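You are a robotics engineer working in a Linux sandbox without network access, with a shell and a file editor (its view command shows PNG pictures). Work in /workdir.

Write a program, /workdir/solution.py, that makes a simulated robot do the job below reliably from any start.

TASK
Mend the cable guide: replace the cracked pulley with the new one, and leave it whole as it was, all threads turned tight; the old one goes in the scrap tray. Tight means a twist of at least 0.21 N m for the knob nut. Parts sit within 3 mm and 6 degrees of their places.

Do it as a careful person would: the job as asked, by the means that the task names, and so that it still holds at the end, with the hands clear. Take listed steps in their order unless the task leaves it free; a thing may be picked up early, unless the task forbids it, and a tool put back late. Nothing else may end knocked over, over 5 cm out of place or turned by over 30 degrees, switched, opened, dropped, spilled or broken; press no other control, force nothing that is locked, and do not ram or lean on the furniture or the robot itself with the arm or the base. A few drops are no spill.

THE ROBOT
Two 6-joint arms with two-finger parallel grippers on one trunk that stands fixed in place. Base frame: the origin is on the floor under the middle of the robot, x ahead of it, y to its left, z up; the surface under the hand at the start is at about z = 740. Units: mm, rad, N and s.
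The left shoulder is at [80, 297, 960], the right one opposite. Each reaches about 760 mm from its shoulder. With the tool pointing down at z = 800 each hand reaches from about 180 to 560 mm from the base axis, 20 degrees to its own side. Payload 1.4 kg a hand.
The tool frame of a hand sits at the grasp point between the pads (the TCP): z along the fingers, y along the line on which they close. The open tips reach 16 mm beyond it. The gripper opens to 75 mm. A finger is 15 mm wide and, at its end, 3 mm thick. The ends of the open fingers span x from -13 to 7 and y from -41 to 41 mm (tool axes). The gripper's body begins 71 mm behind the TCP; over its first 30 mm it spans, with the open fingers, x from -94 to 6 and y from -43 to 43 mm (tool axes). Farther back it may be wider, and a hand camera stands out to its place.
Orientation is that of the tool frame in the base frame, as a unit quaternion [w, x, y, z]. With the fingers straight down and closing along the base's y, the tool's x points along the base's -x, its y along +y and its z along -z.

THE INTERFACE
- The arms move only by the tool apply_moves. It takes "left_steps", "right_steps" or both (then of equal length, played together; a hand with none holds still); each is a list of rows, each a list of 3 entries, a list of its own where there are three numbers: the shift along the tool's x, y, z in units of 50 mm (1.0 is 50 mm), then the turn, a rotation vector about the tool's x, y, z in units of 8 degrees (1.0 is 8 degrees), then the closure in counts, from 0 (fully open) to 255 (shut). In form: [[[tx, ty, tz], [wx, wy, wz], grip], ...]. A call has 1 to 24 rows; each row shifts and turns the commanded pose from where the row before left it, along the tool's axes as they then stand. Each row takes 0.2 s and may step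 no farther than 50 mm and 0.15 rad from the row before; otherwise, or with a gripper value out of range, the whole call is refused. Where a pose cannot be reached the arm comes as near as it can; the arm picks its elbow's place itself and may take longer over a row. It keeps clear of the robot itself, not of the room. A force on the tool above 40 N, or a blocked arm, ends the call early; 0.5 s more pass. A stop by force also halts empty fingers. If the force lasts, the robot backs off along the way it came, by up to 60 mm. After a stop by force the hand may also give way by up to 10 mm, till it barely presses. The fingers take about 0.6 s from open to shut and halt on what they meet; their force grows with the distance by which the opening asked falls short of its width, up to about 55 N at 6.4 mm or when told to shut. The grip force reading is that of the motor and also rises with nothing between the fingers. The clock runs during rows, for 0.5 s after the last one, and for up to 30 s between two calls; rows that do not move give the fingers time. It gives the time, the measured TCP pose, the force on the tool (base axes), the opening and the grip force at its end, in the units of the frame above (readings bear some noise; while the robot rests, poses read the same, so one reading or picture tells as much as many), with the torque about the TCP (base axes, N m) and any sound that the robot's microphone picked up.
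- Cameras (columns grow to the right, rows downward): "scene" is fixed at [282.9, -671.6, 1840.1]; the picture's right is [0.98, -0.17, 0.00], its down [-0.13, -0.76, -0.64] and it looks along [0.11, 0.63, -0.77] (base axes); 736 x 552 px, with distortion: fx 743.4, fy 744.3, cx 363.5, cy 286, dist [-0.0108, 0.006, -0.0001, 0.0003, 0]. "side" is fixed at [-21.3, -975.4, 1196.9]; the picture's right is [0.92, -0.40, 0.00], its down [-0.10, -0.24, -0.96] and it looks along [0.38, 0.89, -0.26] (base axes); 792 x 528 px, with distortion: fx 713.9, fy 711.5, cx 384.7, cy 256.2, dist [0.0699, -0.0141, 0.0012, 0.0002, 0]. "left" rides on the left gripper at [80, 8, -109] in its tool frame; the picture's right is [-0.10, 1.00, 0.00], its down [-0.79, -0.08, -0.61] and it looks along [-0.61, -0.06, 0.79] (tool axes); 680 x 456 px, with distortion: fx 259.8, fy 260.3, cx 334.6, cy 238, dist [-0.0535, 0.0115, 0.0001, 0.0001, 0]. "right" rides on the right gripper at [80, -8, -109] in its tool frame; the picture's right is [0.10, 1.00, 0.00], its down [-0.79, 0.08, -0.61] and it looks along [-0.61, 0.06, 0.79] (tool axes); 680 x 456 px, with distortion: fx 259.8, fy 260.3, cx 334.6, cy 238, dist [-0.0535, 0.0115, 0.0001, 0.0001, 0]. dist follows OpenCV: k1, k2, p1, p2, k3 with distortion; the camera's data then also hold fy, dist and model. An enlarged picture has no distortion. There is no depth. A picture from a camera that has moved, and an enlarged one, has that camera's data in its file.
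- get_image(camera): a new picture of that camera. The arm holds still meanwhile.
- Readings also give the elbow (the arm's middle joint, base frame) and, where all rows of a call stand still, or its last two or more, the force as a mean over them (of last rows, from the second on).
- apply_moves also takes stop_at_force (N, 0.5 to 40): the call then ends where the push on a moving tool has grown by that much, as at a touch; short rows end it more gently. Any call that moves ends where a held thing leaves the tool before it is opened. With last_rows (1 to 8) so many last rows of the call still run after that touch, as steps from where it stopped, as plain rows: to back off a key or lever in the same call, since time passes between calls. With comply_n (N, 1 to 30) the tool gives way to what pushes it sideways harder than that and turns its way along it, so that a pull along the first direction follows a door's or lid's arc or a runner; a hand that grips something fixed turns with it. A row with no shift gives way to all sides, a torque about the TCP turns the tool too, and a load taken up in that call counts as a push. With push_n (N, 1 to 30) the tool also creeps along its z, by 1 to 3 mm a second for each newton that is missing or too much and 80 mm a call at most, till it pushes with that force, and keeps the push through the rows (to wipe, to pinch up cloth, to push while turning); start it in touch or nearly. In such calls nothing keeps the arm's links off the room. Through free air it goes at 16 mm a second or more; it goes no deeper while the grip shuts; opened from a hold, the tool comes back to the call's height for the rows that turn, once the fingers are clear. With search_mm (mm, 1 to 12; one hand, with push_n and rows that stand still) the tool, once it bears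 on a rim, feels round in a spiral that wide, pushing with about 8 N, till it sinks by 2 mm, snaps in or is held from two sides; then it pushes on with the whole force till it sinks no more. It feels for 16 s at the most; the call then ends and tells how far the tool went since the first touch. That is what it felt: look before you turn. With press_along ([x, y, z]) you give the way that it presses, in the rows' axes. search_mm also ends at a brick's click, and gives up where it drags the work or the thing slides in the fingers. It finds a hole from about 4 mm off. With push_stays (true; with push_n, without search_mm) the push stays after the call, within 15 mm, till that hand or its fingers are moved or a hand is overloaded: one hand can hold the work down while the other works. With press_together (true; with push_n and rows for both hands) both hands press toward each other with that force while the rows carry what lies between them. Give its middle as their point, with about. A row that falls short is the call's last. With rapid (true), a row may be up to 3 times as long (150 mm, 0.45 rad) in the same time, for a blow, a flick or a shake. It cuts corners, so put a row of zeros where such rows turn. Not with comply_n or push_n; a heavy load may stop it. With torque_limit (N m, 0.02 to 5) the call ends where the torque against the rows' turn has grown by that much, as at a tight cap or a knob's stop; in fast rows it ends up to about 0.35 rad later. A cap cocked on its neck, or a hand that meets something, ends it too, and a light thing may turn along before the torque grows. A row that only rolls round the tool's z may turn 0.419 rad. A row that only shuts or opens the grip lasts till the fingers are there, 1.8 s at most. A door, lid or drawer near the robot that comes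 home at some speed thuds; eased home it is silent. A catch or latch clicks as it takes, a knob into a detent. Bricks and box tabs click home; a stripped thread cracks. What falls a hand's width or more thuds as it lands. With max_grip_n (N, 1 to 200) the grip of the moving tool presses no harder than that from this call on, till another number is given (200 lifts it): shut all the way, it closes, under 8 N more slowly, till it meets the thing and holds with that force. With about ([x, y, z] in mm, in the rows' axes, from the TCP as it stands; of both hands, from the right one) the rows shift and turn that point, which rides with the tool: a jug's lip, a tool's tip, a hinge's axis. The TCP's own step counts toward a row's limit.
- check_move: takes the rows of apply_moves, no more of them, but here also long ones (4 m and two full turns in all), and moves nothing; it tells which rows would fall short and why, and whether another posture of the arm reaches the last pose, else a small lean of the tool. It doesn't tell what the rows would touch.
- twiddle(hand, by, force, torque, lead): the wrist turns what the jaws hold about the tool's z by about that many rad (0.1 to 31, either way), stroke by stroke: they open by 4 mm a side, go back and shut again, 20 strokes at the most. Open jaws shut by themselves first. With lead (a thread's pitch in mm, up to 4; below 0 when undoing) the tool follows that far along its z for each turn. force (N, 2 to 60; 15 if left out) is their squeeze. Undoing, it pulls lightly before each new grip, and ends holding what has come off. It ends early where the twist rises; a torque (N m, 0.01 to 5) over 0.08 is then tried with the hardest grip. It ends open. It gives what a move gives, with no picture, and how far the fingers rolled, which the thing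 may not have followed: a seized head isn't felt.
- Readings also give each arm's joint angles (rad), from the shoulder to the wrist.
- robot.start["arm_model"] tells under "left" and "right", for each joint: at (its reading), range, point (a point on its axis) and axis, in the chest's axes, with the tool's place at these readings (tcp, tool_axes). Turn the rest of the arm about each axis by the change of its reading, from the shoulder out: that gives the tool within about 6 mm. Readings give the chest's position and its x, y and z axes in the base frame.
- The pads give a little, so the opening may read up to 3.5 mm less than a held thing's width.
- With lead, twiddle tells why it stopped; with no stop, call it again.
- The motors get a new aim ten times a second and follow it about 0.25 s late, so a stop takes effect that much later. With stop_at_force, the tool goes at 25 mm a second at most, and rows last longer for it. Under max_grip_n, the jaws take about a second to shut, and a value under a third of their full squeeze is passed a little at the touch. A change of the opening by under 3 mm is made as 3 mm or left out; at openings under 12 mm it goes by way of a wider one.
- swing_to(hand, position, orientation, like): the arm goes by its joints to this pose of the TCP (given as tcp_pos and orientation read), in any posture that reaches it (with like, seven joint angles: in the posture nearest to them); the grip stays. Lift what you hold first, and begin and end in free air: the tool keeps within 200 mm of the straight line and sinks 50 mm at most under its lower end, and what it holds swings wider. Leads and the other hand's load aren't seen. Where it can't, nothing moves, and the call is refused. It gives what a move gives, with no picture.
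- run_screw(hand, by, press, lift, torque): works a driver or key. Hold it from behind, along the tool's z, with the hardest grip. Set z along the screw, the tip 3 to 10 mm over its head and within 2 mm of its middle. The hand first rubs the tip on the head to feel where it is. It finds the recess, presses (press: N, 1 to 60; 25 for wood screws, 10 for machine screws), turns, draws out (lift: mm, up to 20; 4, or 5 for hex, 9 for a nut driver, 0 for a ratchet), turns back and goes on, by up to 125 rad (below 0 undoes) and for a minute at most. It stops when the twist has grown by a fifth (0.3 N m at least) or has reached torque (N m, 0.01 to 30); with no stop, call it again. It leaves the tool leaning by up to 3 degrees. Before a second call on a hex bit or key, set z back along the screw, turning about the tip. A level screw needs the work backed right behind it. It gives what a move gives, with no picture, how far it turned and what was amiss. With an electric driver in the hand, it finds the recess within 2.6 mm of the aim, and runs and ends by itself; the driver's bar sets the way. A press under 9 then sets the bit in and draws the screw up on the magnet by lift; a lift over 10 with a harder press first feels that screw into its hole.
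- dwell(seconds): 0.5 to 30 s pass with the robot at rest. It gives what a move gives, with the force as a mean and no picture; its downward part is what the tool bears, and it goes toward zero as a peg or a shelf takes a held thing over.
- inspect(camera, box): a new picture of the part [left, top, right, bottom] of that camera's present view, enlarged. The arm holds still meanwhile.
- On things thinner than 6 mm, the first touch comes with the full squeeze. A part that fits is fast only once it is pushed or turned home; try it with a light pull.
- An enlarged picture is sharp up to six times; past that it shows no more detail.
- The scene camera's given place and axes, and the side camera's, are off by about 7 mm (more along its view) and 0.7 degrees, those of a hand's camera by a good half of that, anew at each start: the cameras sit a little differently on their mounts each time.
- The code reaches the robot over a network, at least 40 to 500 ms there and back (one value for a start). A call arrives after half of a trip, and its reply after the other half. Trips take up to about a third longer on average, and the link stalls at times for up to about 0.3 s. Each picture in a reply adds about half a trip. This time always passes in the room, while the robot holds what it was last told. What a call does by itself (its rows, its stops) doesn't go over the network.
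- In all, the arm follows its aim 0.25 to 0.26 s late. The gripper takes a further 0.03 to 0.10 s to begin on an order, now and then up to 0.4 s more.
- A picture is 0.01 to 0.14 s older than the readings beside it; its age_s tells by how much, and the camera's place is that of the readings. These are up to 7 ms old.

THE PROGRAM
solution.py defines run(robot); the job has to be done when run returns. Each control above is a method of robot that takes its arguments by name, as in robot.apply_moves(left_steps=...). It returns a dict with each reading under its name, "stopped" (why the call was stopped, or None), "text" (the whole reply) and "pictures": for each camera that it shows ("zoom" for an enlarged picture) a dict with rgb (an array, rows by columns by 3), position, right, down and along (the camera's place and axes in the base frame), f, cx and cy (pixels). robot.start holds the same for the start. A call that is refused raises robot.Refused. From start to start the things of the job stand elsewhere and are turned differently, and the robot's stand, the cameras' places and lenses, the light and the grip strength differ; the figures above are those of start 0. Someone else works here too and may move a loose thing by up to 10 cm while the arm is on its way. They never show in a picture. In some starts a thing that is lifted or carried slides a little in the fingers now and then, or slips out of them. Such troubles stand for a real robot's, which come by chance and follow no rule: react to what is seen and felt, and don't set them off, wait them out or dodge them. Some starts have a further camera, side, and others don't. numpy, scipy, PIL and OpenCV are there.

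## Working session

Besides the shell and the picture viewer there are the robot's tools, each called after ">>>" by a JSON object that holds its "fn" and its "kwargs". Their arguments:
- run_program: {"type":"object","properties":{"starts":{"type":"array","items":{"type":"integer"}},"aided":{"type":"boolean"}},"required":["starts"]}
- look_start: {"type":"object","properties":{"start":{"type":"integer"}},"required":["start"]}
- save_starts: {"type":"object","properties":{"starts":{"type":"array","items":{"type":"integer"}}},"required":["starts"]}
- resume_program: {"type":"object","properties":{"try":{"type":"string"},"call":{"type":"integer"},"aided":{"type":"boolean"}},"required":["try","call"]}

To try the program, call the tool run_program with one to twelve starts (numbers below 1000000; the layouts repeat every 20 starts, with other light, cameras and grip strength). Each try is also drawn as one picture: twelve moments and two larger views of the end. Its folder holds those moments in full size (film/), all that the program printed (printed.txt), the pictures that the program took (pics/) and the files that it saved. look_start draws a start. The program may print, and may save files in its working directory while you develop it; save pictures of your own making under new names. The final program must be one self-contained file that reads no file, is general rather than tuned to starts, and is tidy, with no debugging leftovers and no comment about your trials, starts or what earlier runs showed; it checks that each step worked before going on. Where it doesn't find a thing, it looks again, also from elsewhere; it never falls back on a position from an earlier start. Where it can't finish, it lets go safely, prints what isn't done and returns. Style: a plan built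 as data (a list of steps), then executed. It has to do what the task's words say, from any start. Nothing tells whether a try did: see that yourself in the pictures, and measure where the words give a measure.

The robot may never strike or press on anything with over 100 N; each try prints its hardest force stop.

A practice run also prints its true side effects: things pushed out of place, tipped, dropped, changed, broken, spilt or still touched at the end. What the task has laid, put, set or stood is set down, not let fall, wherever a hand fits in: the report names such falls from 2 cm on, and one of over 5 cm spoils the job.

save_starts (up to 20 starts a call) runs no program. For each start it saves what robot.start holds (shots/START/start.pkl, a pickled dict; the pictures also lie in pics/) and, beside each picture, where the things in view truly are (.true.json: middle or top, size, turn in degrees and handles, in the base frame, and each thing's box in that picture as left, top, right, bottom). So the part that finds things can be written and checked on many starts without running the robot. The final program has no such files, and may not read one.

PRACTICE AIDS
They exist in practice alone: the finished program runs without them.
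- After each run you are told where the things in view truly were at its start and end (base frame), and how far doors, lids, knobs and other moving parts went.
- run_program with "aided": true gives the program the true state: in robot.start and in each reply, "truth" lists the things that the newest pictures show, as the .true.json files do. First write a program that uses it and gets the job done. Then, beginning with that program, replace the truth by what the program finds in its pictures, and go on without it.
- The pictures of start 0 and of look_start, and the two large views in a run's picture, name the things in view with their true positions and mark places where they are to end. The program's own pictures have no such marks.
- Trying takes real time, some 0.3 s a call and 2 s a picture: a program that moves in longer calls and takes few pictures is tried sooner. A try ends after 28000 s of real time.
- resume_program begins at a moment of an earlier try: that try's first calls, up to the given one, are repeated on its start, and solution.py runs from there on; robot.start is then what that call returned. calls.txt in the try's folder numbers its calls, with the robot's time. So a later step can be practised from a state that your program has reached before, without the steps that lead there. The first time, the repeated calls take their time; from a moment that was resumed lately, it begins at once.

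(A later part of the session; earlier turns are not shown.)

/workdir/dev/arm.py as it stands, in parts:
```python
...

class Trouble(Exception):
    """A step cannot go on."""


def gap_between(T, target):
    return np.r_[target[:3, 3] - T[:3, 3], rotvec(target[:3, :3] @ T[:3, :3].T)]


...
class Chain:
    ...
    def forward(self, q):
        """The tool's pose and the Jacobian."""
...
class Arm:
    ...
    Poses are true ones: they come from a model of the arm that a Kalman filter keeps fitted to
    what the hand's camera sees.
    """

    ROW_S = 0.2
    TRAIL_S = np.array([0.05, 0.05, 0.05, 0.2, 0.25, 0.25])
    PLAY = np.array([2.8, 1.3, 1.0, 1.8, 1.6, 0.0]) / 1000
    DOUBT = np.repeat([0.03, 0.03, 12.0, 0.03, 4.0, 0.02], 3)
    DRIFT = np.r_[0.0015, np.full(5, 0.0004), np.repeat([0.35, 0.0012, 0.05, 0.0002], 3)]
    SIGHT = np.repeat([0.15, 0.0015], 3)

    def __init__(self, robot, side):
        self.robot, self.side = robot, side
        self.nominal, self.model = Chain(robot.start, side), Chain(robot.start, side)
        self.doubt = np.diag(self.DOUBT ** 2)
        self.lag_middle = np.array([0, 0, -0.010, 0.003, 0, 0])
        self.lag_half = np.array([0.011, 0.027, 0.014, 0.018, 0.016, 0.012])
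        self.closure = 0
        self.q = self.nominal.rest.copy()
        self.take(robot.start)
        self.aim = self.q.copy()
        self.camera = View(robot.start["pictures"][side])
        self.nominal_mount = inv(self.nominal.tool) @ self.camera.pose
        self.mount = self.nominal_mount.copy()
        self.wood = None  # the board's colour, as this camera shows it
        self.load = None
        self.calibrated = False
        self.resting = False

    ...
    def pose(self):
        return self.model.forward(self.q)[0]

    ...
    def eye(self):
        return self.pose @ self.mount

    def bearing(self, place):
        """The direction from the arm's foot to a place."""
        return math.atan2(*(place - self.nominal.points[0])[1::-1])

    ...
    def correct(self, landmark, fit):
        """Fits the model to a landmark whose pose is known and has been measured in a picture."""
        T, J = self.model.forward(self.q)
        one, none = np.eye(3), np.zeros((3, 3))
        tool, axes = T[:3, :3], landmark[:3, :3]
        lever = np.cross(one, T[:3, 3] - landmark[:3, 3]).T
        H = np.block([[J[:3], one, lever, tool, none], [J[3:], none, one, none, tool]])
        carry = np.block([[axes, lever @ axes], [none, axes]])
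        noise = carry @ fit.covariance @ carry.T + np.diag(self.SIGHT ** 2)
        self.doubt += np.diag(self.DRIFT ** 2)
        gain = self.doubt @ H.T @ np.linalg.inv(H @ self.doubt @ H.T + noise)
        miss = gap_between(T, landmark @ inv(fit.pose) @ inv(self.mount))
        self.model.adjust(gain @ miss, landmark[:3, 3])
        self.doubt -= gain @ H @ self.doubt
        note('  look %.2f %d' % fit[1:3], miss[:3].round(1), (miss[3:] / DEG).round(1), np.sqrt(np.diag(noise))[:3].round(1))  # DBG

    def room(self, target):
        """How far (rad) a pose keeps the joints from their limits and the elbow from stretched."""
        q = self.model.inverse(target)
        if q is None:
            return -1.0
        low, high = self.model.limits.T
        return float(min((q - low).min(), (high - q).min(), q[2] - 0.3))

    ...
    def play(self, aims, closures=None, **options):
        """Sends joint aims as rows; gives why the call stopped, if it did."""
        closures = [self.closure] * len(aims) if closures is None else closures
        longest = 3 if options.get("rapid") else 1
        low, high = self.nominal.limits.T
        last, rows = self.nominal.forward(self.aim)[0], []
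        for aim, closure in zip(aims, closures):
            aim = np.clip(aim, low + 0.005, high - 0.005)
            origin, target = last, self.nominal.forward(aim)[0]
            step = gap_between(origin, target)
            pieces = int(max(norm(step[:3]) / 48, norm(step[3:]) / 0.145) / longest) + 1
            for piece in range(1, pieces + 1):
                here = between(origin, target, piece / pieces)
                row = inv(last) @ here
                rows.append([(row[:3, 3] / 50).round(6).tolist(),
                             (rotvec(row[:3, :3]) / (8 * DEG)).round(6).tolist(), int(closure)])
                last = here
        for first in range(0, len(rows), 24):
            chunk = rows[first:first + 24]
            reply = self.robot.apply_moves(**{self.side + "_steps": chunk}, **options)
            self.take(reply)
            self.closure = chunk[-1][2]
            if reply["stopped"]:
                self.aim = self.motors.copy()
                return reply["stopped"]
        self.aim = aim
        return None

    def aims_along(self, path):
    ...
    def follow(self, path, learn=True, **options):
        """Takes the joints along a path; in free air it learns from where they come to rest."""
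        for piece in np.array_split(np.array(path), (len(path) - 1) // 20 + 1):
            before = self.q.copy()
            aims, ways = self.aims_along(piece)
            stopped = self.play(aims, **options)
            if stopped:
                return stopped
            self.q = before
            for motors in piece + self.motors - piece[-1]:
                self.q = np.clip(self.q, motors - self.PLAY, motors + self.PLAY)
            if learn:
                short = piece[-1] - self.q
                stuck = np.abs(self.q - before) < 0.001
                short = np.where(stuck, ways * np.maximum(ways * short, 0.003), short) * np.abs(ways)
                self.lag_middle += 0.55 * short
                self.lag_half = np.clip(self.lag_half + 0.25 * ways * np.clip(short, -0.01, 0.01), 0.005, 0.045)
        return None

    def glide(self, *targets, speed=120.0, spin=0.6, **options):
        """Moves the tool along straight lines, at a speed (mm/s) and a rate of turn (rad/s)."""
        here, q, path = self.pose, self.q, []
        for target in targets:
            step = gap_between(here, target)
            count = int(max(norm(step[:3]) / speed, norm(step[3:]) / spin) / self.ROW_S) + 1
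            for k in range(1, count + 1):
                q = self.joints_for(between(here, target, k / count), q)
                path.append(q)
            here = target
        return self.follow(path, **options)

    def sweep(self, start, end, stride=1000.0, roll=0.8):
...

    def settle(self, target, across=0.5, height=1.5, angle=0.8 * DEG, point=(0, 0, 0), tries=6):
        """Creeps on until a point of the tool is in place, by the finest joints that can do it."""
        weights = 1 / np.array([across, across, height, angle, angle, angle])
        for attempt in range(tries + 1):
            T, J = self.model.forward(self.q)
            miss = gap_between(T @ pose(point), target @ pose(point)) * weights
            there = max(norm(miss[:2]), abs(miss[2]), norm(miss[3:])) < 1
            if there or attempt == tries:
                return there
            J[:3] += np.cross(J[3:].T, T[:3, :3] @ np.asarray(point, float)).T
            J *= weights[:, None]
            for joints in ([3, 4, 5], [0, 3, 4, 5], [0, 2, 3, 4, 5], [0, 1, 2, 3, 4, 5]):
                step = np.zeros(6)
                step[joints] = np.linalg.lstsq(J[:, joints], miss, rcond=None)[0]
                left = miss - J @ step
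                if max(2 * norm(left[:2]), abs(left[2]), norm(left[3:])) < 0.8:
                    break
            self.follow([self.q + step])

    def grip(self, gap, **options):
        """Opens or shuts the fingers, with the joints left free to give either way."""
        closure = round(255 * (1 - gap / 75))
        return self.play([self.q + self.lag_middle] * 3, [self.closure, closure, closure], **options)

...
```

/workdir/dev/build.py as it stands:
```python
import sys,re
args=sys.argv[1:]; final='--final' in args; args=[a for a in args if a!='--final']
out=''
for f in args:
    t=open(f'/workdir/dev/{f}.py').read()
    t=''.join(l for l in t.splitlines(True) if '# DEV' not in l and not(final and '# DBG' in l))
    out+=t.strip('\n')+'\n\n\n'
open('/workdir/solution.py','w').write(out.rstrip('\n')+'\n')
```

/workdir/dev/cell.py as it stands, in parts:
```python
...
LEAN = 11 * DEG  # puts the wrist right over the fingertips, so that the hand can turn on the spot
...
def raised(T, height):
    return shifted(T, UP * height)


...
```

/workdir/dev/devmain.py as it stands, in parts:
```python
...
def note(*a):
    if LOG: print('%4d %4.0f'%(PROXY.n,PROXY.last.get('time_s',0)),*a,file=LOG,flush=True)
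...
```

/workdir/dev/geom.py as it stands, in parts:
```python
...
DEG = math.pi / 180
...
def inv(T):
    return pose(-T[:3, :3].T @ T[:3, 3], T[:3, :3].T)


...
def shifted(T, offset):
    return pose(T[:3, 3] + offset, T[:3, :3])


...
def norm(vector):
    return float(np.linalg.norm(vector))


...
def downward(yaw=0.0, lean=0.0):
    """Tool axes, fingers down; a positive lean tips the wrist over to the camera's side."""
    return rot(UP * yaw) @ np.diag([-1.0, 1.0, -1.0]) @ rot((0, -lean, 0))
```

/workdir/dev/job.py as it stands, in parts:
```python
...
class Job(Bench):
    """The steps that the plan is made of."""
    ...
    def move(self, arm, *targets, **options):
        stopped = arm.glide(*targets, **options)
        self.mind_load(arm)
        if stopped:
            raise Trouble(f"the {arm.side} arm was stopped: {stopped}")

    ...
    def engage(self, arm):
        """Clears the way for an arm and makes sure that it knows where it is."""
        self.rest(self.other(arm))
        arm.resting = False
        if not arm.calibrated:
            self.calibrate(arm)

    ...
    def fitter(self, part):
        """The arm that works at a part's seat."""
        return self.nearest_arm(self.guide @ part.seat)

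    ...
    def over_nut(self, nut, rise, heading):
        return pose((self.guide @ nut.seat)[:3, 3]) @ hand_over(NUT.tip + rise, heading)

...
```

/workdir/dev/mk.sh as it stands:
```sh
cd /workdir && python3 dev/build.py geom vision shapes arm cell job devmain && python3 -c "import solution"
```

```bash
cd /workdir; cat runs/014_start15/log.txt | cut -c1-170 | tail -42; awk '/STEP 5/,/STEP 6/' runs/014_start0/log.txt | cut -c1-150
```

```text
  99  222    undo 0 gap 28.0 tw 0.14 F [11.2 -9.2 -1.7] 59.0 [482.0, 21.0, 808.0] -5.0 0 F [482.0, -35.0, 785.0] 0
 103  232    grip 7 0 gap 28.1 tw 0.08 F [ 8.8 -5.4  1.9] 11.0 [483.0, 21.0, 808.0] -5.0 0 F [482.0, -35.0, 785.0] 0
 104  236    weak 0 gap 28.6 tw -0.20 F [-8.2  4.6  0.6] 5.4 [483.0, 21.0, 807.0] -94.0 0 F [482.0, -35.0, 785.0] 0
 105  237    open 0 gap 49.6 tw -0.01 F [-9.9  5.4 -1.9] 0.0 [483.0, 21.0, 807.0] -94.0 0 F [482.0, -35.0, 785.0] 0
 109  245    undo 0 gap 27.9 tw 0.17 F [ 16.5 -13.3   0.6] 59.3 [483.0, 22.0, 808.0] -1.0 0 F [482.0, -34.0, 785.0] 0
 114  256    grip 12 0 gap 28.1 tw 0.02 F [ 4.8 -3.3  0.1] 12.9 [483.0, 21.0, 808.0] -1.0 0 F [482.0, -35.0, 785.0] 0
 115  260   !! apply_moves stopped in row 13 (left hand): the held thing left the tool; the commanded pose is now the measured one
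 115  260   TROUBLE the left arm was stopped: stopped in row 13 (left hand): the held thing left the tool; the commanded pose is now the measured one
 120    0   look 0.71 294 [ 0.2 -0.3 -0.1] [ 0.1  0.  -0. ] [0.3 0.2 0.3]
 121    0   gauge left nut 0.70 112 [0.1 0.3 0.6] tilt 0.5 yaw -23
 123    0   look 0.72 250 [-0.4 -0.5 -0.1] [ 0.1  0.  -0.2] [0.3 0.2 0.3]
 127  282    undo 0 gap 27.9 tw 0.12 F [ 6.8 -6.5 -0.2] 58.8 [483.0, 21.0, 808.0] -3.0 0 F [482.0, -35.0, 785.0] 0
 131  291    grip 7 0 gap 28.3 tw 0.07 F [ 4.5 -3.4  0.3] 7.2 [483.0, 21.0, 808.0] -3.0 0 F [482.0, -35.0, 785.0] 0
 132  295    weak 0 gap 28.1 tw -0.21 F [-10.8   6.1  -0.2] 4.5 [483.0, 22.0, 807.0] -89.0 0 F [482.0, -34.0, 785.0] 0
 133  297    open 0 gap 50.3 tw 0.10 F [ 3.7 -2.9 -0.1] 0.0 [483.0, 22.0, 807.0] -89.0 0 F [482.0, -34.0, 785.0] 0
 136  303    undo 0 gap 27.4 tw 0.18 F [ 14.8 -10.   -0.2] 58.6 [483.0, 21.0, 808.0] 4.0 0 F [482.0, -35.0, 785.0] 0
 139  311    grip 12 0 gap 28.6 tw 0.03 F [-0.5  0.5  0.2] 9.6 [483.0, 21.0, 808.0] 4.0 0 F [482.0, -35.0, 785.0] 0
 140  316   !! apply_moves stopped in row 16 (left hand): the held thing left the tool; the commanded pose is now the measured one
 140  316   TROUBLE the left arm was stopped: stopped in row 16 (left hand): the held thing left the tool; the commanded pose is now the measured one
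 145    0   look 0.74 297 [ 0.8  0.6 -0.2] [ 0.  -0.3  0.2] [0.3 0.2 0.3]
 146    0   gauge left nut 0.71 112 [0.  0.3 0.4] tilt 0.6 yaw 50
 148    0   look 0.72 253 [0.2 0.1 1.5] [-0.  -0.1 -0.1] [0.3 0.2 0.3]
 151  336    undo 0 gap 27.9 tw 0.18 F [ 5.2 -4.7 -1.7] 58.7 [483.0, 22.0, 808.0] -1.0 0 F [482.0, -34.0, 785.0] 0
 156  347    grip 7 0 gap 28.1 tw 0.03 F [-1.5  1.1  0.1] 7.1 [483.0, 22.0, 808.0] -3.0 0 F [482.0, -34.0, 785.0] 0
 157  352    weak 0 gap 28.3 tw -0.22 F [-16.9   9.9   1. ] 5.6 [483.0, 22.0, 807.0] -90.0 0 F [482.0, -34.0, 785.0] 0
 158  354    open 0 gap 50.3 tw 0.04 F [-2.1  0.9 -0.2] 0.1 [483.0, 22.0, 807.0] -90.0 0 F [482.0, -34.0, 785.0] 0
 161  360    undo 0 gap 27.4 tw 0.13 F [ 16.2 -13.8   0.2] 58.8 [483.0, 22.0, 808.0] 4.0 0 F [482.0, -34.0, 785.0] 0
 166  371    grip 12 0 gap 28.4 tw 0.06 F [-9.6  6.   0.6] 13.7 [482.0, 22.0, 808.0] 5.0 0 F [482.0, -34.0, 785.0] 0
 167  375    weak 0 gap 28.6 tw -0.25 F [-17.4  11.    0.5] 7.5 [482.0, 22.0, 807.0] -93.0 0 F [482.0, -34.0, 785.0] 0
 168  377    open 0 gap 50.4 tw 0.08 F [ 9.2 -7.2  1.3] 0.0 [482.0, 22.0, 807.0] -93.0 0 F [482.0, -34.0, 785.0] 0
 172  385    undo 0 gap 27.9 tw 0.09 F [ 15.8 -12.    0. ] 58.6 [482.0, 22.0, 808.0] 0.0 0 F [482.0, -34.0, 785.0] 0
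 176  394    grip 18 0 gap 28.0 tw 0.03 F [13.7 -7.8  3.5] 16.5 [483.0, 22.0, 808.0] -1.0 0 F [482.0, -34.0, 785.0] 0
 177  398   !! apply_moves stopped in row 14 (left hand): the held thing left the tool; the commanded pose is now the measured one
 177  398   TROUBLE the left arm was stopped: stopped in row 14 (left hand): the held thing left the tool; the commanded pose is now the measured one
 177  398 Traceback (most recent call last):
  File "solution.py", line 1764, in run
    if hasattr(job,'attempt'): job.attempt(PLAN[i])
                               ~~~~~~~~~~~^^^^^^^^^
  File "solution.py", line 1678, in attempt
    raise Trouble(trouble)
<run_path>.Trouble: the left arm was stopped: stopped in row 14 (left hand): the held thing left the tool; the commanded pose is now the measured one

 118    0 STEP 5 unscrew right nut wall 688
 122    0   look 0.78 249 [-1.5 -0.   0.1] [ 0.4  0.1 -0.2] [0.2 0.2 0.2]
 123    0   gauge right nut 0.72 112 [0.3 0.  0.4] tilt 0.7 yaw -18
 125    0   look 0.77 246 [1.5 0.7 1.2] [ 0.2 -0.1 -0.1] [0.2 0.2 0.2]
 128  296   TROUBLE the fingers did not close on the right nut
 133    0   look 0.76 249 [-1.9 -1.6 -2.1] [-0.1 -0.2  0.7] [0.2 0.2 0.2]
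 134    0   gauge right nut 0.71 111 [0.1 0.1 0.6] tilt 0.4 yaw -19
 136    0   look 0.77 245 [ 0.3 -0.9  1.9] [ 0.1 -0.3  0.3] [0.2 0.2 0.2]
 139  316   stroke 0 run 1.3 27.8 [-0.14 -0.24  0.15] [483.0, 59.0, 808.0] 111.0 0 F [483.0, 115.0, 785.0] 0
 143  328   stroke 1 run 2.0 28.5 [-0.1  -0.01  0.11] [482.0, 59.0, 809.0] -47.0 0 F [482.0, 115.0, 785.0] 0
 148  341   stroke 2 run 2.7 28.0 [-0.14 -0.03  0.12] [482.0, 59.0, 809.0] 153.0 0 F [482.0, 115.0, 785.0] 0
 151    0   look 0.80 236 [ 1.7  1.5 -0.2] [ 0.1 -0.4 -0.3] [0.2 0.2 0.2]
 152    0   gauge right nut 0.74 112 [0.1 0.1 2.3] tilt 0.6 yaw 8
 156  357   stroke 3 run 3.0 28.0 [-0.02  0.07  0.14] [482.0, 59.0, 810.0] -5.0 0 F [482.0, 115.0, 785.0] 0
 162  372   stroke 4 run 3.7 28.5 [-0.08 -0.02  0.13] [481.0, 59.0, 811.0] -164.0 0 F [482.0, 115.0, 785.0] 0
 168  387   stroke 5 run 4.3 28.2 [-0.06  0.15  0.15] [481.0, 59.0, 811.0] 37.0 0 F [482.0, 115.0, 785.0] 0
 171    0   look 0.79 247 [ 0.3  0.5 -0.2] [0.  0.  0.2] [0.2 0.2 0.2]
 172    0   gauge right nut 0.74 112 [0.  0.2 4.3] tilt 0.7 yaw 37
 175  402   stroke 6 run 5.0 28.0 [-0.21 -0.28  0.11] [481.0, 59.0, 812.0] -122.0 0 F [482.0, 115.0, 785.0] 0
 179  414   stroke 7 run 5.7 28.0 [-0.05  0.05  0.1 ] [481.0, 59.0, 813.0] 82.0 0 F [482.0, 115.0, 785.0] 0
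 184  428   stroke 8 run 6.4 28.5 [-0.23 -0.22  0.14] [481.0, 59.0, 814.0] -77.0 0 F [482.0, 115.0, 785.0] 0
 187    0   look 0.77 221 [-0.1 -0.3 -0.5] [ 0.1  0.1 -0. ] [0.2 0.2 0.2]
 188    0   gauge right nut 0.77 113 [0.3 0.1 6.5] tilt 1.0 yaw -5
 191  443   stroke 9 run 7.2 28.0 [-0.17 -0.02  0.13] [481.0, 59.0, 814.0] 123.0 0 F [482.0, 115.0, 785.0] 0
 195  455   stroke 10 run 7.9 27.8 [0.03 0.11 0.1 ] [481.0, 59.0, 815.0] -35.0 1 F [482.0, 115.0, 785.0] 0
 199  467   stroke 11 run 8.6 28.5 [0.06 0.1  0.11] [481.0, 59.0, 815.0] 164.0 0 F [482.0, 115.0, 785.0] 0
 201  470   pull [-0.8 -0.2 -0.3] [-1.4  2.2 -4.9] [482.0, 59.0, 820.0] 164.0 0 F [482.0, 115.0, 785.0] 0
 202    0   look 0.74 262 [ 0.6  2.3 -2.1] [0.1 0.4 0.4] [0.3 0.2 0.4]
 203    0   gauge right nut 0.76 97 [ 0.1 -0.5 13.2] tilt 0.1 yaw 20
 205    0   load right nut 0.76 96 [ 1.7  0.1 20.8] [-1.  -2.9  0.4] [  0.4  -0.4 -52.1] 28.2
 205    0 STEP 6 set_aside right nut wall 1241
```

```bash
cd /workdir; cp dev/arm.py dev/arm_v2.py; cp dev/cell.py dev/cell_v2.py; cp dev/job.py dev/job_v2.py; python3 - <<'E'
import re
p='/workdir/dev/arm.py'; t=open(p).read()
def rep(a,b):
    global t
    assert t.count(a)==1,(t.count(a),a); t=t.replace(a,b)
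rep('''class Trouble(Exception):
    """A step cannot go on."""
''','''class Trouble(Exception):
    """A step cannot go on."""


class Stopped(Trouble):
    """A move has ended before its goal."""
''')
rep('''    DRIFT = np.r_[0.0015, np.full(5, 0.0004), np.repeat([0.35, 0.0012, 0.05, 0.0002], 3)]
    SIGHT = np.repeat([0.15, 0.0015], 3)
''','''    SLACK = np.array([1.5, 0.8, 0.6, 0.9, 0.9, 0.6]) / 1000  # the doubt that a joint's move adds
    DRIFT = np.repeat([0.35, 0.0012, 0.05, 0.0002], 3)  # the doubt that 30 mm of travel add
    SIGHT = np.repeat([0.12, 0.0012], 3)
    BENT = 0.5  # the elbow's least angle: it is straight at 0.24
''')
rep('''        self.aim = self.q.copy()
        self.camera''','''        self.aim, self.seen_at = self.q.copy(), self.q.copy()
        self.camera''')
rep('''        noise = carry @ fit.covariance @ carry.T + np.diag(self.SIGHT ** 2)
        self.doubt += np.diag(self.DRIFT ** 2)
''','''        noise = 6 * carry @ fit.covariance @ carry.T + np.diag(self.SIGHT ** 2)
        moved, self.seen_at = np.abs(self.q - self.seen_at), self.q.copy()
        travel = np.clip(moved @ (400, 400, 400, 250, 200, 60) / 30, 0.15, 3)
        self.doubt += np.diag(np.r_[self.SLACK ** 2 * np.clip(moved / 0.002, 0.1, 1), self.DRIFT ** 2 * travel])
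''')
rep('''(high - q).min(), q[2] - 0.3))''','''(high - q).min(), q[2] - self.BENT))''')
rep('''        if q is None:
            raise Trouble(f"the {self.side} arm cannot reach''','''        if q is None or q[2] < self.BENT - 0.05:
            raise Trouble(f"the {self.side} arm cannot reach''')
rep('''        """Sends joint aims as rows; gives why the call stopped, if it did."""''','''        """Sends joint aims as rows."""''')
rep('''                self.aim = self.motors.copy()
                return reply["stopped"]
        self.aim = aim
        return None
''','''                self.aim = self.motors.copy()
                raise Stopped(reply["stopped"])
        self.aim = aim
''')
rep('''            stopped = self.play(aims, **options)
            if stopped:
                return stopped
            self.q = before
''','''            self.play(aims, **options)
            if norm(gap_between(self.pose, self.model.forward(piece[-1])[0])[:3]) > 30:
                raise Stopped(f"the {self.side} arm has fallen short of its goal")
            self.q = before
''')
rep('''                self.lag_middle += 0.55 * short
                self.lag_half = np.clip(self.lag_half + 0.25 * ways * np.clip(short, -0.01, 0.01), 0.005, 0.045)
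        return None
''','''                self.lag_middle = np.clip(self.lag_middle + 0.55 * short, -0.04, 0.04)
                self.lag_half = np.clip(self.lag_half + 0.25 * ways * np.clip(short, -0.01, 0.01), 0.005, 0.045)
''')
rep('''        return self.follow(path, **options)
''','''        self.follow(path, **options)
''')
rep('''    def settle(self, target, across=0.5, height=1.5, angle=0.8 * DEG, point=(0, 0, 0), tries=6):
        """Creeps on until a point of the tool is in place, by the finest joints that can do it."""
        weights = 1 / np.array([across, across, height, angle, angle, angle])
        for attempt in range(tries + 1):
            T, J = self.model.forward(self.q)
            miss = gap_between(T @ pose(point), target @ pose(point)) * weights
            there = max(norm(miss[:2]), abs(miss[2]), norm(miss[3:])) < 1
            if there or attempt == tries:
                return there
            J[:3] += np.cross(J[3:].T, T[:3, :3] @ np.asarray(point, float)).T
            J *= weights[:, None]
''','''    def settle(self, target, across, height, angle, tries=3):
        """Creeps on until the tool is in place, by the finest joints that can do it."""
        weights = 1 / np.array([across, across, height, angle, angle, angle])
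        for _ in range(tries):
            T, J = self.model.forward(self.q)
            miss, J = gap_between(T, target) * weights, J * weights[:, None]
            if max(norm(miss[:2]), abs(miss[2]), norm(miss[3:])) < 1:
                return
''')
rep('''    def grip(self, gap, **options):
        """Opens or shuts the fingers, with the joints left free to give either way."""
        closure = round(255 * (1 - gap / 75))
        return self.play(''','''    def landing(self, grasp, place):
        """How the load would miss a place if the shoulder alone took it down, and the Jacobian of that."""
        T, J = self.model.forward(self.q)
        J[:3] += np.cross(J[3:].T, T[:3, :3] @ grasp[:3, 3]).T
        arc = J[:, 1] / J[2, 1]
        miss = gap_between(T @ grasp, place)
        return miss - arc * miss[2], J - np.outer(arc, J[2])

    def steer(self, grasp, place, angle, tries=4):
        """Turns the wrist, the finest part of the arm, until a dip would land the load at a place."""
        for _ in range(tries):
            miss, J = self.landing(grasp, place)
            if norm(miss[:2]) < 0.35 and abs(miss[5]) < angle:
                return
            self.follow([self.q + np.r_[0, 0, 0, np.linalg.solve(J[[0, 1, 5], 3:], miss[[0, 1, 5]])]])

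    def dip(self, depth, **options):
        """Lowers the tool by the shoulder alone: with the other joints stuck, its path is known exactly."""
        turn = -depth / self.model.forward(self.q)[1][2, 1]
        count = int(abs(depth) / 2) + 1
        self.follow([self.q + np.eye(6)[1] * turn * k / count for k in range(1, count + 1)], **options)

    def grip(self, gap, **options):
        """Opens or shuts the fingers, with the joints left free to give either way."""
        closure = round(255 * (1 - gap / 75))
        self.play(''')
open(p,'w').write(t)
E
cat > dev/e3.py <<'E'
def expD(self):
    nut=self.parts['left nut']; arm=self.fitter(nut); self.engage(arm); arm.grip(50)
    seat=self.guide@nut.seat; b=arm.bearing(seat[:3,3]); rnd=np.random.default_rng(0)
    for heading in (b,b+1.2):
        hand=self.over_nut(nut,28,heading); self.travel(arm,raised(hand,12)); self.look(arm)
        place=hand@pose((0,0,18),downward(0,LEAN).T); grasp=inv(hand)@place
        self.move(arm,raised(hand,4),speed=15)
        for k in range(6):
            P=shifted(place,np.r_[rnd.normal(size=2)*1.2,0])
            for look in range(4):
                self.look(arm); m,_=arm.landing(grasp,P)
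                note('  align',m[:3].round(1),(m[3:]/DEG).round(1),'h %.1f'%((arm.pose@grasp)[2,3]-P[2,3]))
                if norm(m[:2])<.55: break
                for i in range(4):
                    q=arm.motors.copy(); arm.steer(grasp,P,.4*DEG,1); m,_=arm.landing(grasp,P)
                    if (q==arm.motors).all(): break
                    note('    steer',m[:2].round(1),((arm.motors-q)*1000).round(1))
            q=arm.motors.copy(); arm.dip((arm.pose@grasp)[2,3]-P[2,3],learn=False); m,_=arm.landing(grasp,P)
            note('    dipped',m[:2].round(1),((arm.motors-q)*1000).round(1))
            self.look(arm); m,_=arm.landing(grasp,P)
            note('  RESULT',m[:2].round(1),'%.1f'%norm(m[:2]),(m[3:]/DEG).round(1),'h %.1f'%((arm.pose@grasp)[2,3]-P[2,3]))
            arm.dip(-4); note('  lags',(arm.lag_middle*1000).round(),(arm.lag_half*1000).round())
Job.expD=expD
PLAN=[('find_guide',),('expD',)]
E
sh dev/mk.sh
```

```text
(no output)
```

>>> {"fn": "run_program", "kwargs": {"starts": [0,9,14], "aided": true}}

```text
start 0: the program ran to its end; ended at 207 s after 149 calls; force stops 0; side effects: none; picture: runs/017_start0/film.png
truly, at the start (base frame, mm): new pulley middle [546.0, 449.0, 762.0], turned 58.0 degrees; cover bar middle [482.0, 115.0, 795.0], turned -90.0 degrees; knob nut middle [482.0, 171.0, 807.0], turned -90.0 degrees; knob nut middle [482.0, 59.0, 807.0], turned -90.0 degrees; cracked pulley middle [482.0, 115.0, 772.0], turned -90.0 degrees; guide scrap top [522.0, -165.0, 757.0], turned -90.0 degrees; guide parts board middle [452.0, 115.0, 751.0], turned -90.0 degrees; guide frame middle [482.0, 115.0, 785.0], turned -90.0 degrees; scrap tray middle [522.0, -165.0, 768.0], turned -90.0 degrees; guide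 leaflet middle [691.0, 115.0, 873.0], turned -90.0 degrees
truly, at the end (base frame, mm): new pulley middle [546.0, 449.0, 762.0], turned 58.0 degrees; cover bar middle [482.0, 115.0, 795.0], turned -90.0 degrees; knob nut middle [482.0, 171.0, 807.0], turned -90.0 degrees; knob nut middle [482.0, 59.0, 807.0], turned -90.0 degrees; cracked pulley middle [482.0, 115.0, 772.0], turned -90.0 degrees; guide scrap top [522.0, -165.0, 757.0], turned -90.0 degrees; guide frame middle [482.0, 115.0, 785.0], turned -90.0 degrees; guide parts board middle [452.0, 115.0, 751.0], turned -90.0 degrees; guide leaflet middle [691.0, 115.0, 873.0], turned -90.0 degrees; scrap tray middle [522.0, -165.0, 768.0], turned -90.0 degrees
wall 199

start 9: the program ran to its end; ended at 241 s after 151 calls; force stops 0; side effects: none; picture: runs/017_start9/film.png
truly, at the start (base frame, mm): new pulley middle [352.0, 393.0, 749.0], turned -33.0 degrees; cover bar middle [332.0, 15.0, 795.0], turned -90.0 degrees; knob nut middle [332.0, 71.0, 807.0], turned -90.0 degrees; knob nut middle [332.0, -41.0, 807.0], turned -90.0 degrees; cracked pulley middle [332.0, 15.0, 772.0], turned -90.0 degrees; guide scrap top [372.0, -265.0, 757.0], turned -90.0 degrees; guide frame middle [332.0, 15.0, 785.0], turned -90.0 degrees; scrap tray middle [372.0, -265.0, 768.0], turned -90.0 degrees; guide parts board middle [302.0, 15.0, 751.0], turned -90.0 degrees; guide leaflet middle [543.0, 24.0, 873.0], turned -90.0 degrees
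truly, at the end (base frame, mm): new pulley middle [352.0, 393.0, 749.0], turned -33.0 degrees; cover bar middle [332.0, 15.0, 795.0], turned -90.0 degrees; knob nut middle [332.0, 71.0, 807.0], turned -90.0 degrees; knob nut middle [332.0, -41.0, 807.0], turned -90.0 degrees; cracked pulley middle [332.0, 15.0, 772.0], turned -90.0 degrees; guide scrap top [372.0, -265.0, 757.0], turned -90.0 degrees; guide frame middle [332.0, 15.0, 785.0], turned -90.0 degrees; guide parts board middle [302.0, 15.0, 751.0], turned -90.0 degrees; guide leaflet middle [543.0, 24.0, 873.0], turned -90.0 degrees; scrap tray middle [372.0, -265.0, 768.0], turned -90.0 degrees
wall 238

start 14: the program ran to its end; ended at 170 s after 142 calls; force stops 0; side effects: none; picture: runs/017_start14/film.png
truly, at the start (base frame, mm): new pulley middle [435.0, 277.0, 758.0], turned 11.0 degrees; cover bar middle [382.0, -85.0, 795.0], turned -90.0 degrees; knob nut middle [382.0, -29.0, 807.0], turned -90.0 degrees; knob nut middle [382.0, -141.0, 807.0], turned -90.0 degrees; cracked pulley middle [382.0, -85.0, 772.0], turned -90.0 degrees; guide scrap top [422.0, -365.0, 757.0], turned -90.0 degrees; guide frame middle [382.0, -85.0, 785.0], turned -90.0 degrees; guide parts board middle [352.0, -85.0, 751.0], turned -90.0 degrees; scrap tray middle [422.0, -365.0, 768.0], turned -90.0 degrees; guide leaflet middle [591.0, -85.0, 873.0], turned -90.0 degrees
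truly, at the end (base frame, mm): new pulley middle [435.0, 277.0, 758.0], turned 11.0 degrees; cover bar middle [382.0, -85.0, 795.0], turned -90.0 degrees; knob nut middle [382.0, -29.0, 807.0], turned -90.0 degrees; knob nut middle [382.0, -141.0, 807.0], turned -90.0 degrees; cracked pulley middle [382.0, -85.0, 772.0], turned -90.0 degrees; guide scrap top [422.0, -365.0, 757.0], turned -90.0 degrees; guide frame middle [382.0, -85.0, 785.0], turned -90.0 degrees; guide parts board middle [352.0, -85.0, 751.0], turned -90.0 degrees; guide leaflet middle [591.0, -85.0, 873.0], turned -90.0 degrees; scrap tray middle [422.0, -365.0, 768.0], turned -90.0 degrees
wall 180
```

```bash
cd /workdir; grep -h -E "RESULT|Trace|Error" runs/017_start*/log.txt; head -90 runs/017_start14/log.txt | cut -c1-130
```

```text
  18    0   RESULT [-0.4  0.6] 0.7 [-0.2 -0.4  0.1] h 1.1
  37    0   RESULT [-0.1  0.3] 0.3 [-0.5 -0.3  0. ] h -0.1
  43    0   RESULT [-0.1  0.2] 0.2 [-0.6 -0.7  0.1] h 0.5
  56    0   RESULT [-0.  -0.1] 0.1 [-1.  -0.4  0. ] h 0.6
  65    0   RESULT [-0.5  0.4] 0.6 [-0.1 -0.9  0.2] h 1.0
  83    0   RESULT [0.2 0.1] 0.2 [-0.7 -1.1  0.1] h 0.2
  93    0   RESULT [ 0.1 -0.3] 0.3 [ 0.1 -0.7  0.1] h 2.5
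 107    0   RESULT [-0.2  0.1] 0.2 [ 0.3 -0.5  0.1] h 4.3
 113    0   RESULT [ 0.3 -0.3] 0.4 [ 0.  -0.4  0.1] h 0.5
 122    0   RESULT [ 0.1 -0.3] 0.3 [-0.5 -0.1  0. ] h 4.3
 126    0   RESULT [-0.5  0.1] 0.5 [-0.5 -0.1  0.1] h 0.9
 148    0   RESULT [-2.   0.7] 2.1 [-0.  -0.2  0.1] h 2.4
  17    0   RESULT [ 0.1 -0.2] 0.3 [ 0.5 -0.5 -0.1] h 1.4
  31    0   RESULT [-0.1 -0.3] 0.4 [ 0.5 -0.3  0. ] h 1.4
  39    0   RESULT [-0.4  0.1] 0.5 [ 0.5 -0.7 -0. ] h -0.5
  50    0   RESULT [ 0.1 -0.4] 0.4 [ 0.4 -0.3 -0. ] h -1.9
  57    0   RESULT [-0.2  0.2] 0.3 [ 1.1 -0.8  0.1] h 0.2
  66    0   RESULT [-0.1  0.3] 0.3 [ 0.7 -0.9 -0. ] h -0.8
  78    0   RESULT [-1.  -0.7] 1.2 [ 0.1 -0.7  0.2] h -2.6
  96    0   RESULT [-0.4 -0.3] 0.5 [ 0.4 -0.5  0.1] h 0.3
 100    0   RESULT [ 0.4 -0. ] 0.4 [ 0.4 -0.5  0.1] h -0.1
 109    0   RESULT [-0.3 -0.1] 0.3 [ 0.  -0.1  0.1] h 1.7
 118    0   RESULT [-0.3 -0.4] 0.5 [-0.2 -0.2  0. ] h 2.8
 141    0   RESULT [-1.7 -1.7] 2.4 [-0.1 -0.1  0.1] h 2.6
  23    0   RESULT [-0.1 -0.2] 0.2 [-0.6 -0.4  0.2] h -1.4
  40    0   RESULT [-0.1 -0. ] 0.2 [-0.7 -0.2  0.1] h -0.3
  49    0   RESULT [-0.1  0.1] 0.1 [-0.8 -0.6  0.1] h 0.4
  65    0   RESULT [ 0.1 -0.5] 0.5 [-1.2 -0.1  0.1] h 0.1
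  71    0   RESULT [ 0.2 -0.2] 0.2 [-0.3 -0.8  0.2] h 1.3
  79    0   RESULT [0.2 0.6] 0.6 [-0.6 -0.7  0.1] h 1.0
  89    0   RESULT [0.1 0.4] 0.4 [ 0.1 -0.8 -0. ] h -0.1
 104    0   RESULT [-0.1  0.4] 0.4 [ 0.1 -0.5  0.1] h -1.0
 116    0   RESULT [-0.2 -0. ] 0.2 [-0.2 -0.3  0.2] h -2.0
 123    0   RESULT [-0.5  0.2] 0.6 [-0.7  0.   0.1] h -1.3
 134    0   RESULT [-0.1 -0.1] 0.1 [-1.  -0.2  0.1] h -1.1
 150    0   RESULT [0.4 0.1] 0.4 [-0.7 -0.7 -0. ] h 0.8
   0    0 STEP 0 find_guide wall 0
   0    0   guide [array([  0.86, -19.15, -93.86,   0.  ]), array([  0.86, -32.56, -82.37,   0.  ]), array([  0.75, -47.89, -93.86
   1    5   (tray) [422.0, -365.0, 768.0] -90.0
   3    0   fingers 0.46 118 [ 3.01  1.06  7.03 -0.    0.01  0.  ]
   5    0   fingers 0.91 129 [10.18 -3.33 -2.77 -0.    0.01 -0.  ]
   6    0   look 0.84 343 [-0.6  2.3  0.9] [-0.8 -0.2  0. ] [1.1 1.1 0.7]
   8    0   look 0.82 361 [-0.2 -2.  -0.5] [-0.1  0.6 -0. ] [0.6 0.6 0.5]
  10    0   look 0.81 322 [-0.5 -1.9  0.1] [ 0.1 -0.1 -0.1] [0.6 0.6 0.4]
  10    0 STEP 1 expD wall 25
  13    0   look 0.86 242 [-1.7  1.1 -0.3] [-0.2  0.2  0.1] [0.5 0.4 0.5]
  15    0   look 0.83 252 [1.1 0.4 0.4] [ 0.  -0.  -0.1] [0.5 0.4 0.4]
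  15    0   align [ 0.2 -0.1  0. ] [ 0.5 -0.5 -0.1] h 5.8
  16   30     dipped [ 0.1 -0.2] [ 3.2 12.2 -2.   3.1 -0.8 -1.1]
  17    0   look 0.85 251 [0.1 0.1 0.4] [ 0.   0.  -0.1] [0.5 0.4 0.4]
  17    0   RESULT [ 0.1 -0.2] 0.3 [ 0.5 -0.5 -0.1] h 1.4
  18   32   lags [-1. -3. -6.  0.  0.  0.] [11. 29. 16. 19. 16. 12.]
  19    0   look 0.84 249 [-0.4 -0.4 -1.3] [-0.2  0.2 -0.1] [0.5 0.4 0.4]
  19    0   align [0.7 0.  0. ] [ 0.5 -0.5 -0.1] h 2.0
  20   34     steer [ 0.8 -0. ] [0.1 1.6 0.1 0.8 2.5 2.9]
  21   36     steer [-0.   1.3] [ 0.6 -2.9  3.6 -4.4  7.5 -2.7]
  22   37     steer [-2.5 -1.5] [  0.4   1.5  -2.1 -14.1  -5.    2.8]
  23   38     steer [-1.6 -0.7] [ 1.4  0.4  0.4  8.1  1.1 -0.6]
  24    0   look 0.85 243 [ 0.2 -0.1  0.2] [-0.  -0.1 -0.1] [0.5 0.4 0.4]
  24    0   align [-2.1 -0.8  0. ] [0.4 0.2 0. ] h 2.0
  25   40     steer [ 0.7 -0.9] [ -4.4  -2.    4.6   5.2 -10.3   0.6]
  26   41     steer [ 0.5 -0.3] [ 2.6  0.6 -1.5  1.1  6.6  0.1]
  27   43     steer [ 0.5 -0.2] [-1.3  0.2 -0.3  0.1 -0.3 -1.3]
  28   44     steer [-0.1  0.2] [ 0.2  0.2 -1.2  0.4  4.6  1.6]
  29    0   look 0.85 245 [-0.2  0.4  0.2] [ 0.   0.1 -0. ] [0.5 0.4 0.4]
  29    0   align [-0.1 -0.2  0. ] [ 0.5 -0.3 -0. ] h 2.0
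  30   46     dipped [-0.1 -0.2] [ 2.1  2.6  1.7 -0.3 -2.2  1.1]
  31    0   look 0.84 248 [0.  0.1 0.5] [0.1 0.  0. ] [0.5 0.4 0.4]
  31    0   RESULT [-0.1 -0.3] 0.4 [ 0.5 -0.3  0. ] h 1.4
  32   48   lags [-1. -6. -6.  8.  1. -2.] [11. 30. 16. 21. 17. 12.]
  33    0   look 0.83 252 [ 0.3 -0.3 -0.1] [-0.  -0.  -0.1] [0.5 0.4 0.4]
  33    0   align [-1.5 -0.1  0. ] [ 0.5 -0.4  0. ] h 3.4
  34   49     steer [1.4 0.9] [-1.4  1.6  1.  12.  -8.5  0.7]
  35   51     steer [0.3 0.5] [ 1.  -0.9 -0.1 -7.8  5.2 -2. ]
  36   52     steer [0.  0.1] [ 0.7 -1.9  3.2 -3.8 -0.8  3.4]
  37    0   look 0.84 248 [-0.4 -0.7 -0.3] [-0.2  0.   0. ] [0.5 0.4 0.4]
  37    0   align [-0.5  0.   0. ] [ 0.5 -0.7  0. ] h 3.8
  38   54     dipped [0.2 0.7] [ 1.   8.4  5.7 -2.8 -1.1 -1.6]
  39    0   look 0.84 253 [0.3 0.4 0.3] [ 0.  -0.1  0. ] [0.5 0.4 0.4]
  39    0   RESULT [-0.4  0.1] 0.5 [ 0.5 -0.7 -0. ] h -0.5
  40   56   lags [-1. -9. -6.  4.  2. -3.] [11. 31. 16. 19. 16. 12.]
  41    0   look 0.85 254 [-0.  -0.  -0.6] [-0.1  0.  -0. ] [0.5 0.4 0.4]
  41    0   align [1.7 0.7 0. ] [ 0.5 -0.7 -0. ] h 2.0
  42   58     steer [2.  1.2] [-0.9 -3.8  4.7 -4.   1.1  0.3]
  43   59     steer [1.2 0.8] [ 1.3  1.4 -3.5 -1.8  1.3 -1.4]
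  44   60     steer [-0.7 -0.8] [-0.  -0.5  1.5 -9.8 -1.   0.1]
  45   62     steer [-0.8 -0.7] [ 0.  -0.4  0.6  0.5  1.9 -0.2]
  46    0   look 0.83 245 [0.3 0.6 0. ] [ 0. -0. -0.] [0.5 0.4 0.4]
  46    0   align [-1.2 -1.4  0. ] [ 0.1 -0.   0. ] h 3.8
  47   64     steer [ 0.  -0.2] [ 0.4 -0.3  0.8  7.7 -0.1 -1.2]
  48    0   look 0.84 248 [-0.   0.  -0.1] [-0.  0.  0.] [0.5 0.4 0.4]
  48    0   align [ 0.1 -0.3  0. ] [ 0.4 -0.3  0. ] h 3.7
  49   66     dipped [ 0.1 -0.3] [-0.1 15.2  1.4 -1.2 -1.3 -0.2]
  50    0   look 0.83 250 [0.1 0.2 0.4] [ 0.1 -0.  -0. ] [0.5 0.4 0.4]
  50    0   RESULT [ 0.1 -0.4] 0.4 [ 0.4 -0.3 -0. ] h -1.9
  51   68   lags [-1. -6. -6.  2.  4. -3.] [11. 30. 16. 23. 17. 12.]
  52    0   look 0.85 246 [-0.  -0.1 -0.5] [-0.1  0.1 -0. ] [0.5 0.4 0.4]
  52    0   align [-2.4 -3.   0. ] [ 0.3 -0.3  0. ] h 4.3
  53   69     steer [0.6 1. ] [ 1.   1.   0.5 19.9  6.7 -0.4]
  54   70     steer [ 0.2 -0. ] [-1.3 -0.2  1.3 -7.5 -6.4 -0.7]
  55    0   look 0.85 253 [ 0.  -0.5 -0.1] [-0.1 -0.  -0.1] [0.5 0.4 0.4]
  55    0   align [-0.2  0.1  0. ] [ 1.1 -0.8  0. ] h 4.3
  56   72     dipped [0.  0.5] [ 1.2  9.9  3.8 -1.7  3.1  1. ]
  57    0   look 0.84 259 [0.4 0.7 0.6] [ 0.1 -0.1  0. ] [0.5 0.4 0.4]
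  57    0   RESULT [-0.2  0.2] 0.3 [ 1.1 -0.8  0.1] h 0.2
  58   75   lags [-1. -4. -6. -0.  3. -3.] [11. 29. 16. 22. 16. 12.]
  59    0   look 0.85 255 [-0.1 -0.2 -0.5] [-0.1  0.  -0. ] [0.5 0.4 0.4]
  59    0   align [-0.3  1.6  0. ] [ 1.1 -0.7  0.1] h 5.5
  60   76     steer [-1.4 -0.2] [  0.2   0.1   2.3 -10.   -6.9  -0.8]
  61   78     steer [-1.  -0.5] [-1.1 -0.1  0.2  1.2 -2.5  1.8]
  62   79     steer [-0.9 -0.6] [ 0.6  0.1  0.2  1.5 -0.6  0.7]
  63   80     steer [-0.2 -0. ] [ 0.  -0.9  0.5  3.6  3.1 -0.3]
  64    0   look 0.84 252 [-0.2 -0.4 -0.2] [-0.  0. -0.] [0.5 0.4 0.4]
  64    0   align [-0.2  0.2  0. ] [ 0.7 -0.9 -0. ] h 5.6
  65   82     dipped [-0.   0.3] [ 1.5 16.3  1.   0.5 -1.2  0.8]
  66    0   look 0.84 254 [0.1 0.2 0.3] [ 0.  -0.1 -0. ] [0.5 0.4 0.4]
  66    0   RESULT [-0.1  0.3] 0.3 [ 0.7 -0.9 -0. ] h -0.8
  67   84   lags [-1. -4. -6.  8. -2. -3.] [11. 29. 16. 23. 18. 12.]
  69    0   look 0.87 258 [-0.8  0.4  0. ] [ 0.1 -0.1  0.5] [0.5 0.4 0.4]
  71    0   look 0.86 252 [0.4 0.9 0.8] [ 0.1 -0.3  0.2] [0.4 0.4 0.4]
  71    0   align [-3.2 -1.1  0. ] [ 0.  -0.2  0.1] h 4.0
  72   92     steer [0.8 0.8] [-2.7 -3.2  3.3 18.7 -9.7 -2.2]
  73   94     steer [0.8 0.8] [-0.3  1.3 -1.6 -2.   1.5 -0.1]
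  74   95     steer [0.7 0.7] [-0.5 -1.3  1.8 -2.3 -0.5 -0.3]
  75   96     steer [0.5 0.4] [ 1.4  0.8 -1.6 -2.5  1.8  7.3]
  76    0   look 0.86 255 [ 0.2 -0.3 -0. ] [-0.1 -0.1  0.1] [0.4 0.4 0.4]
```

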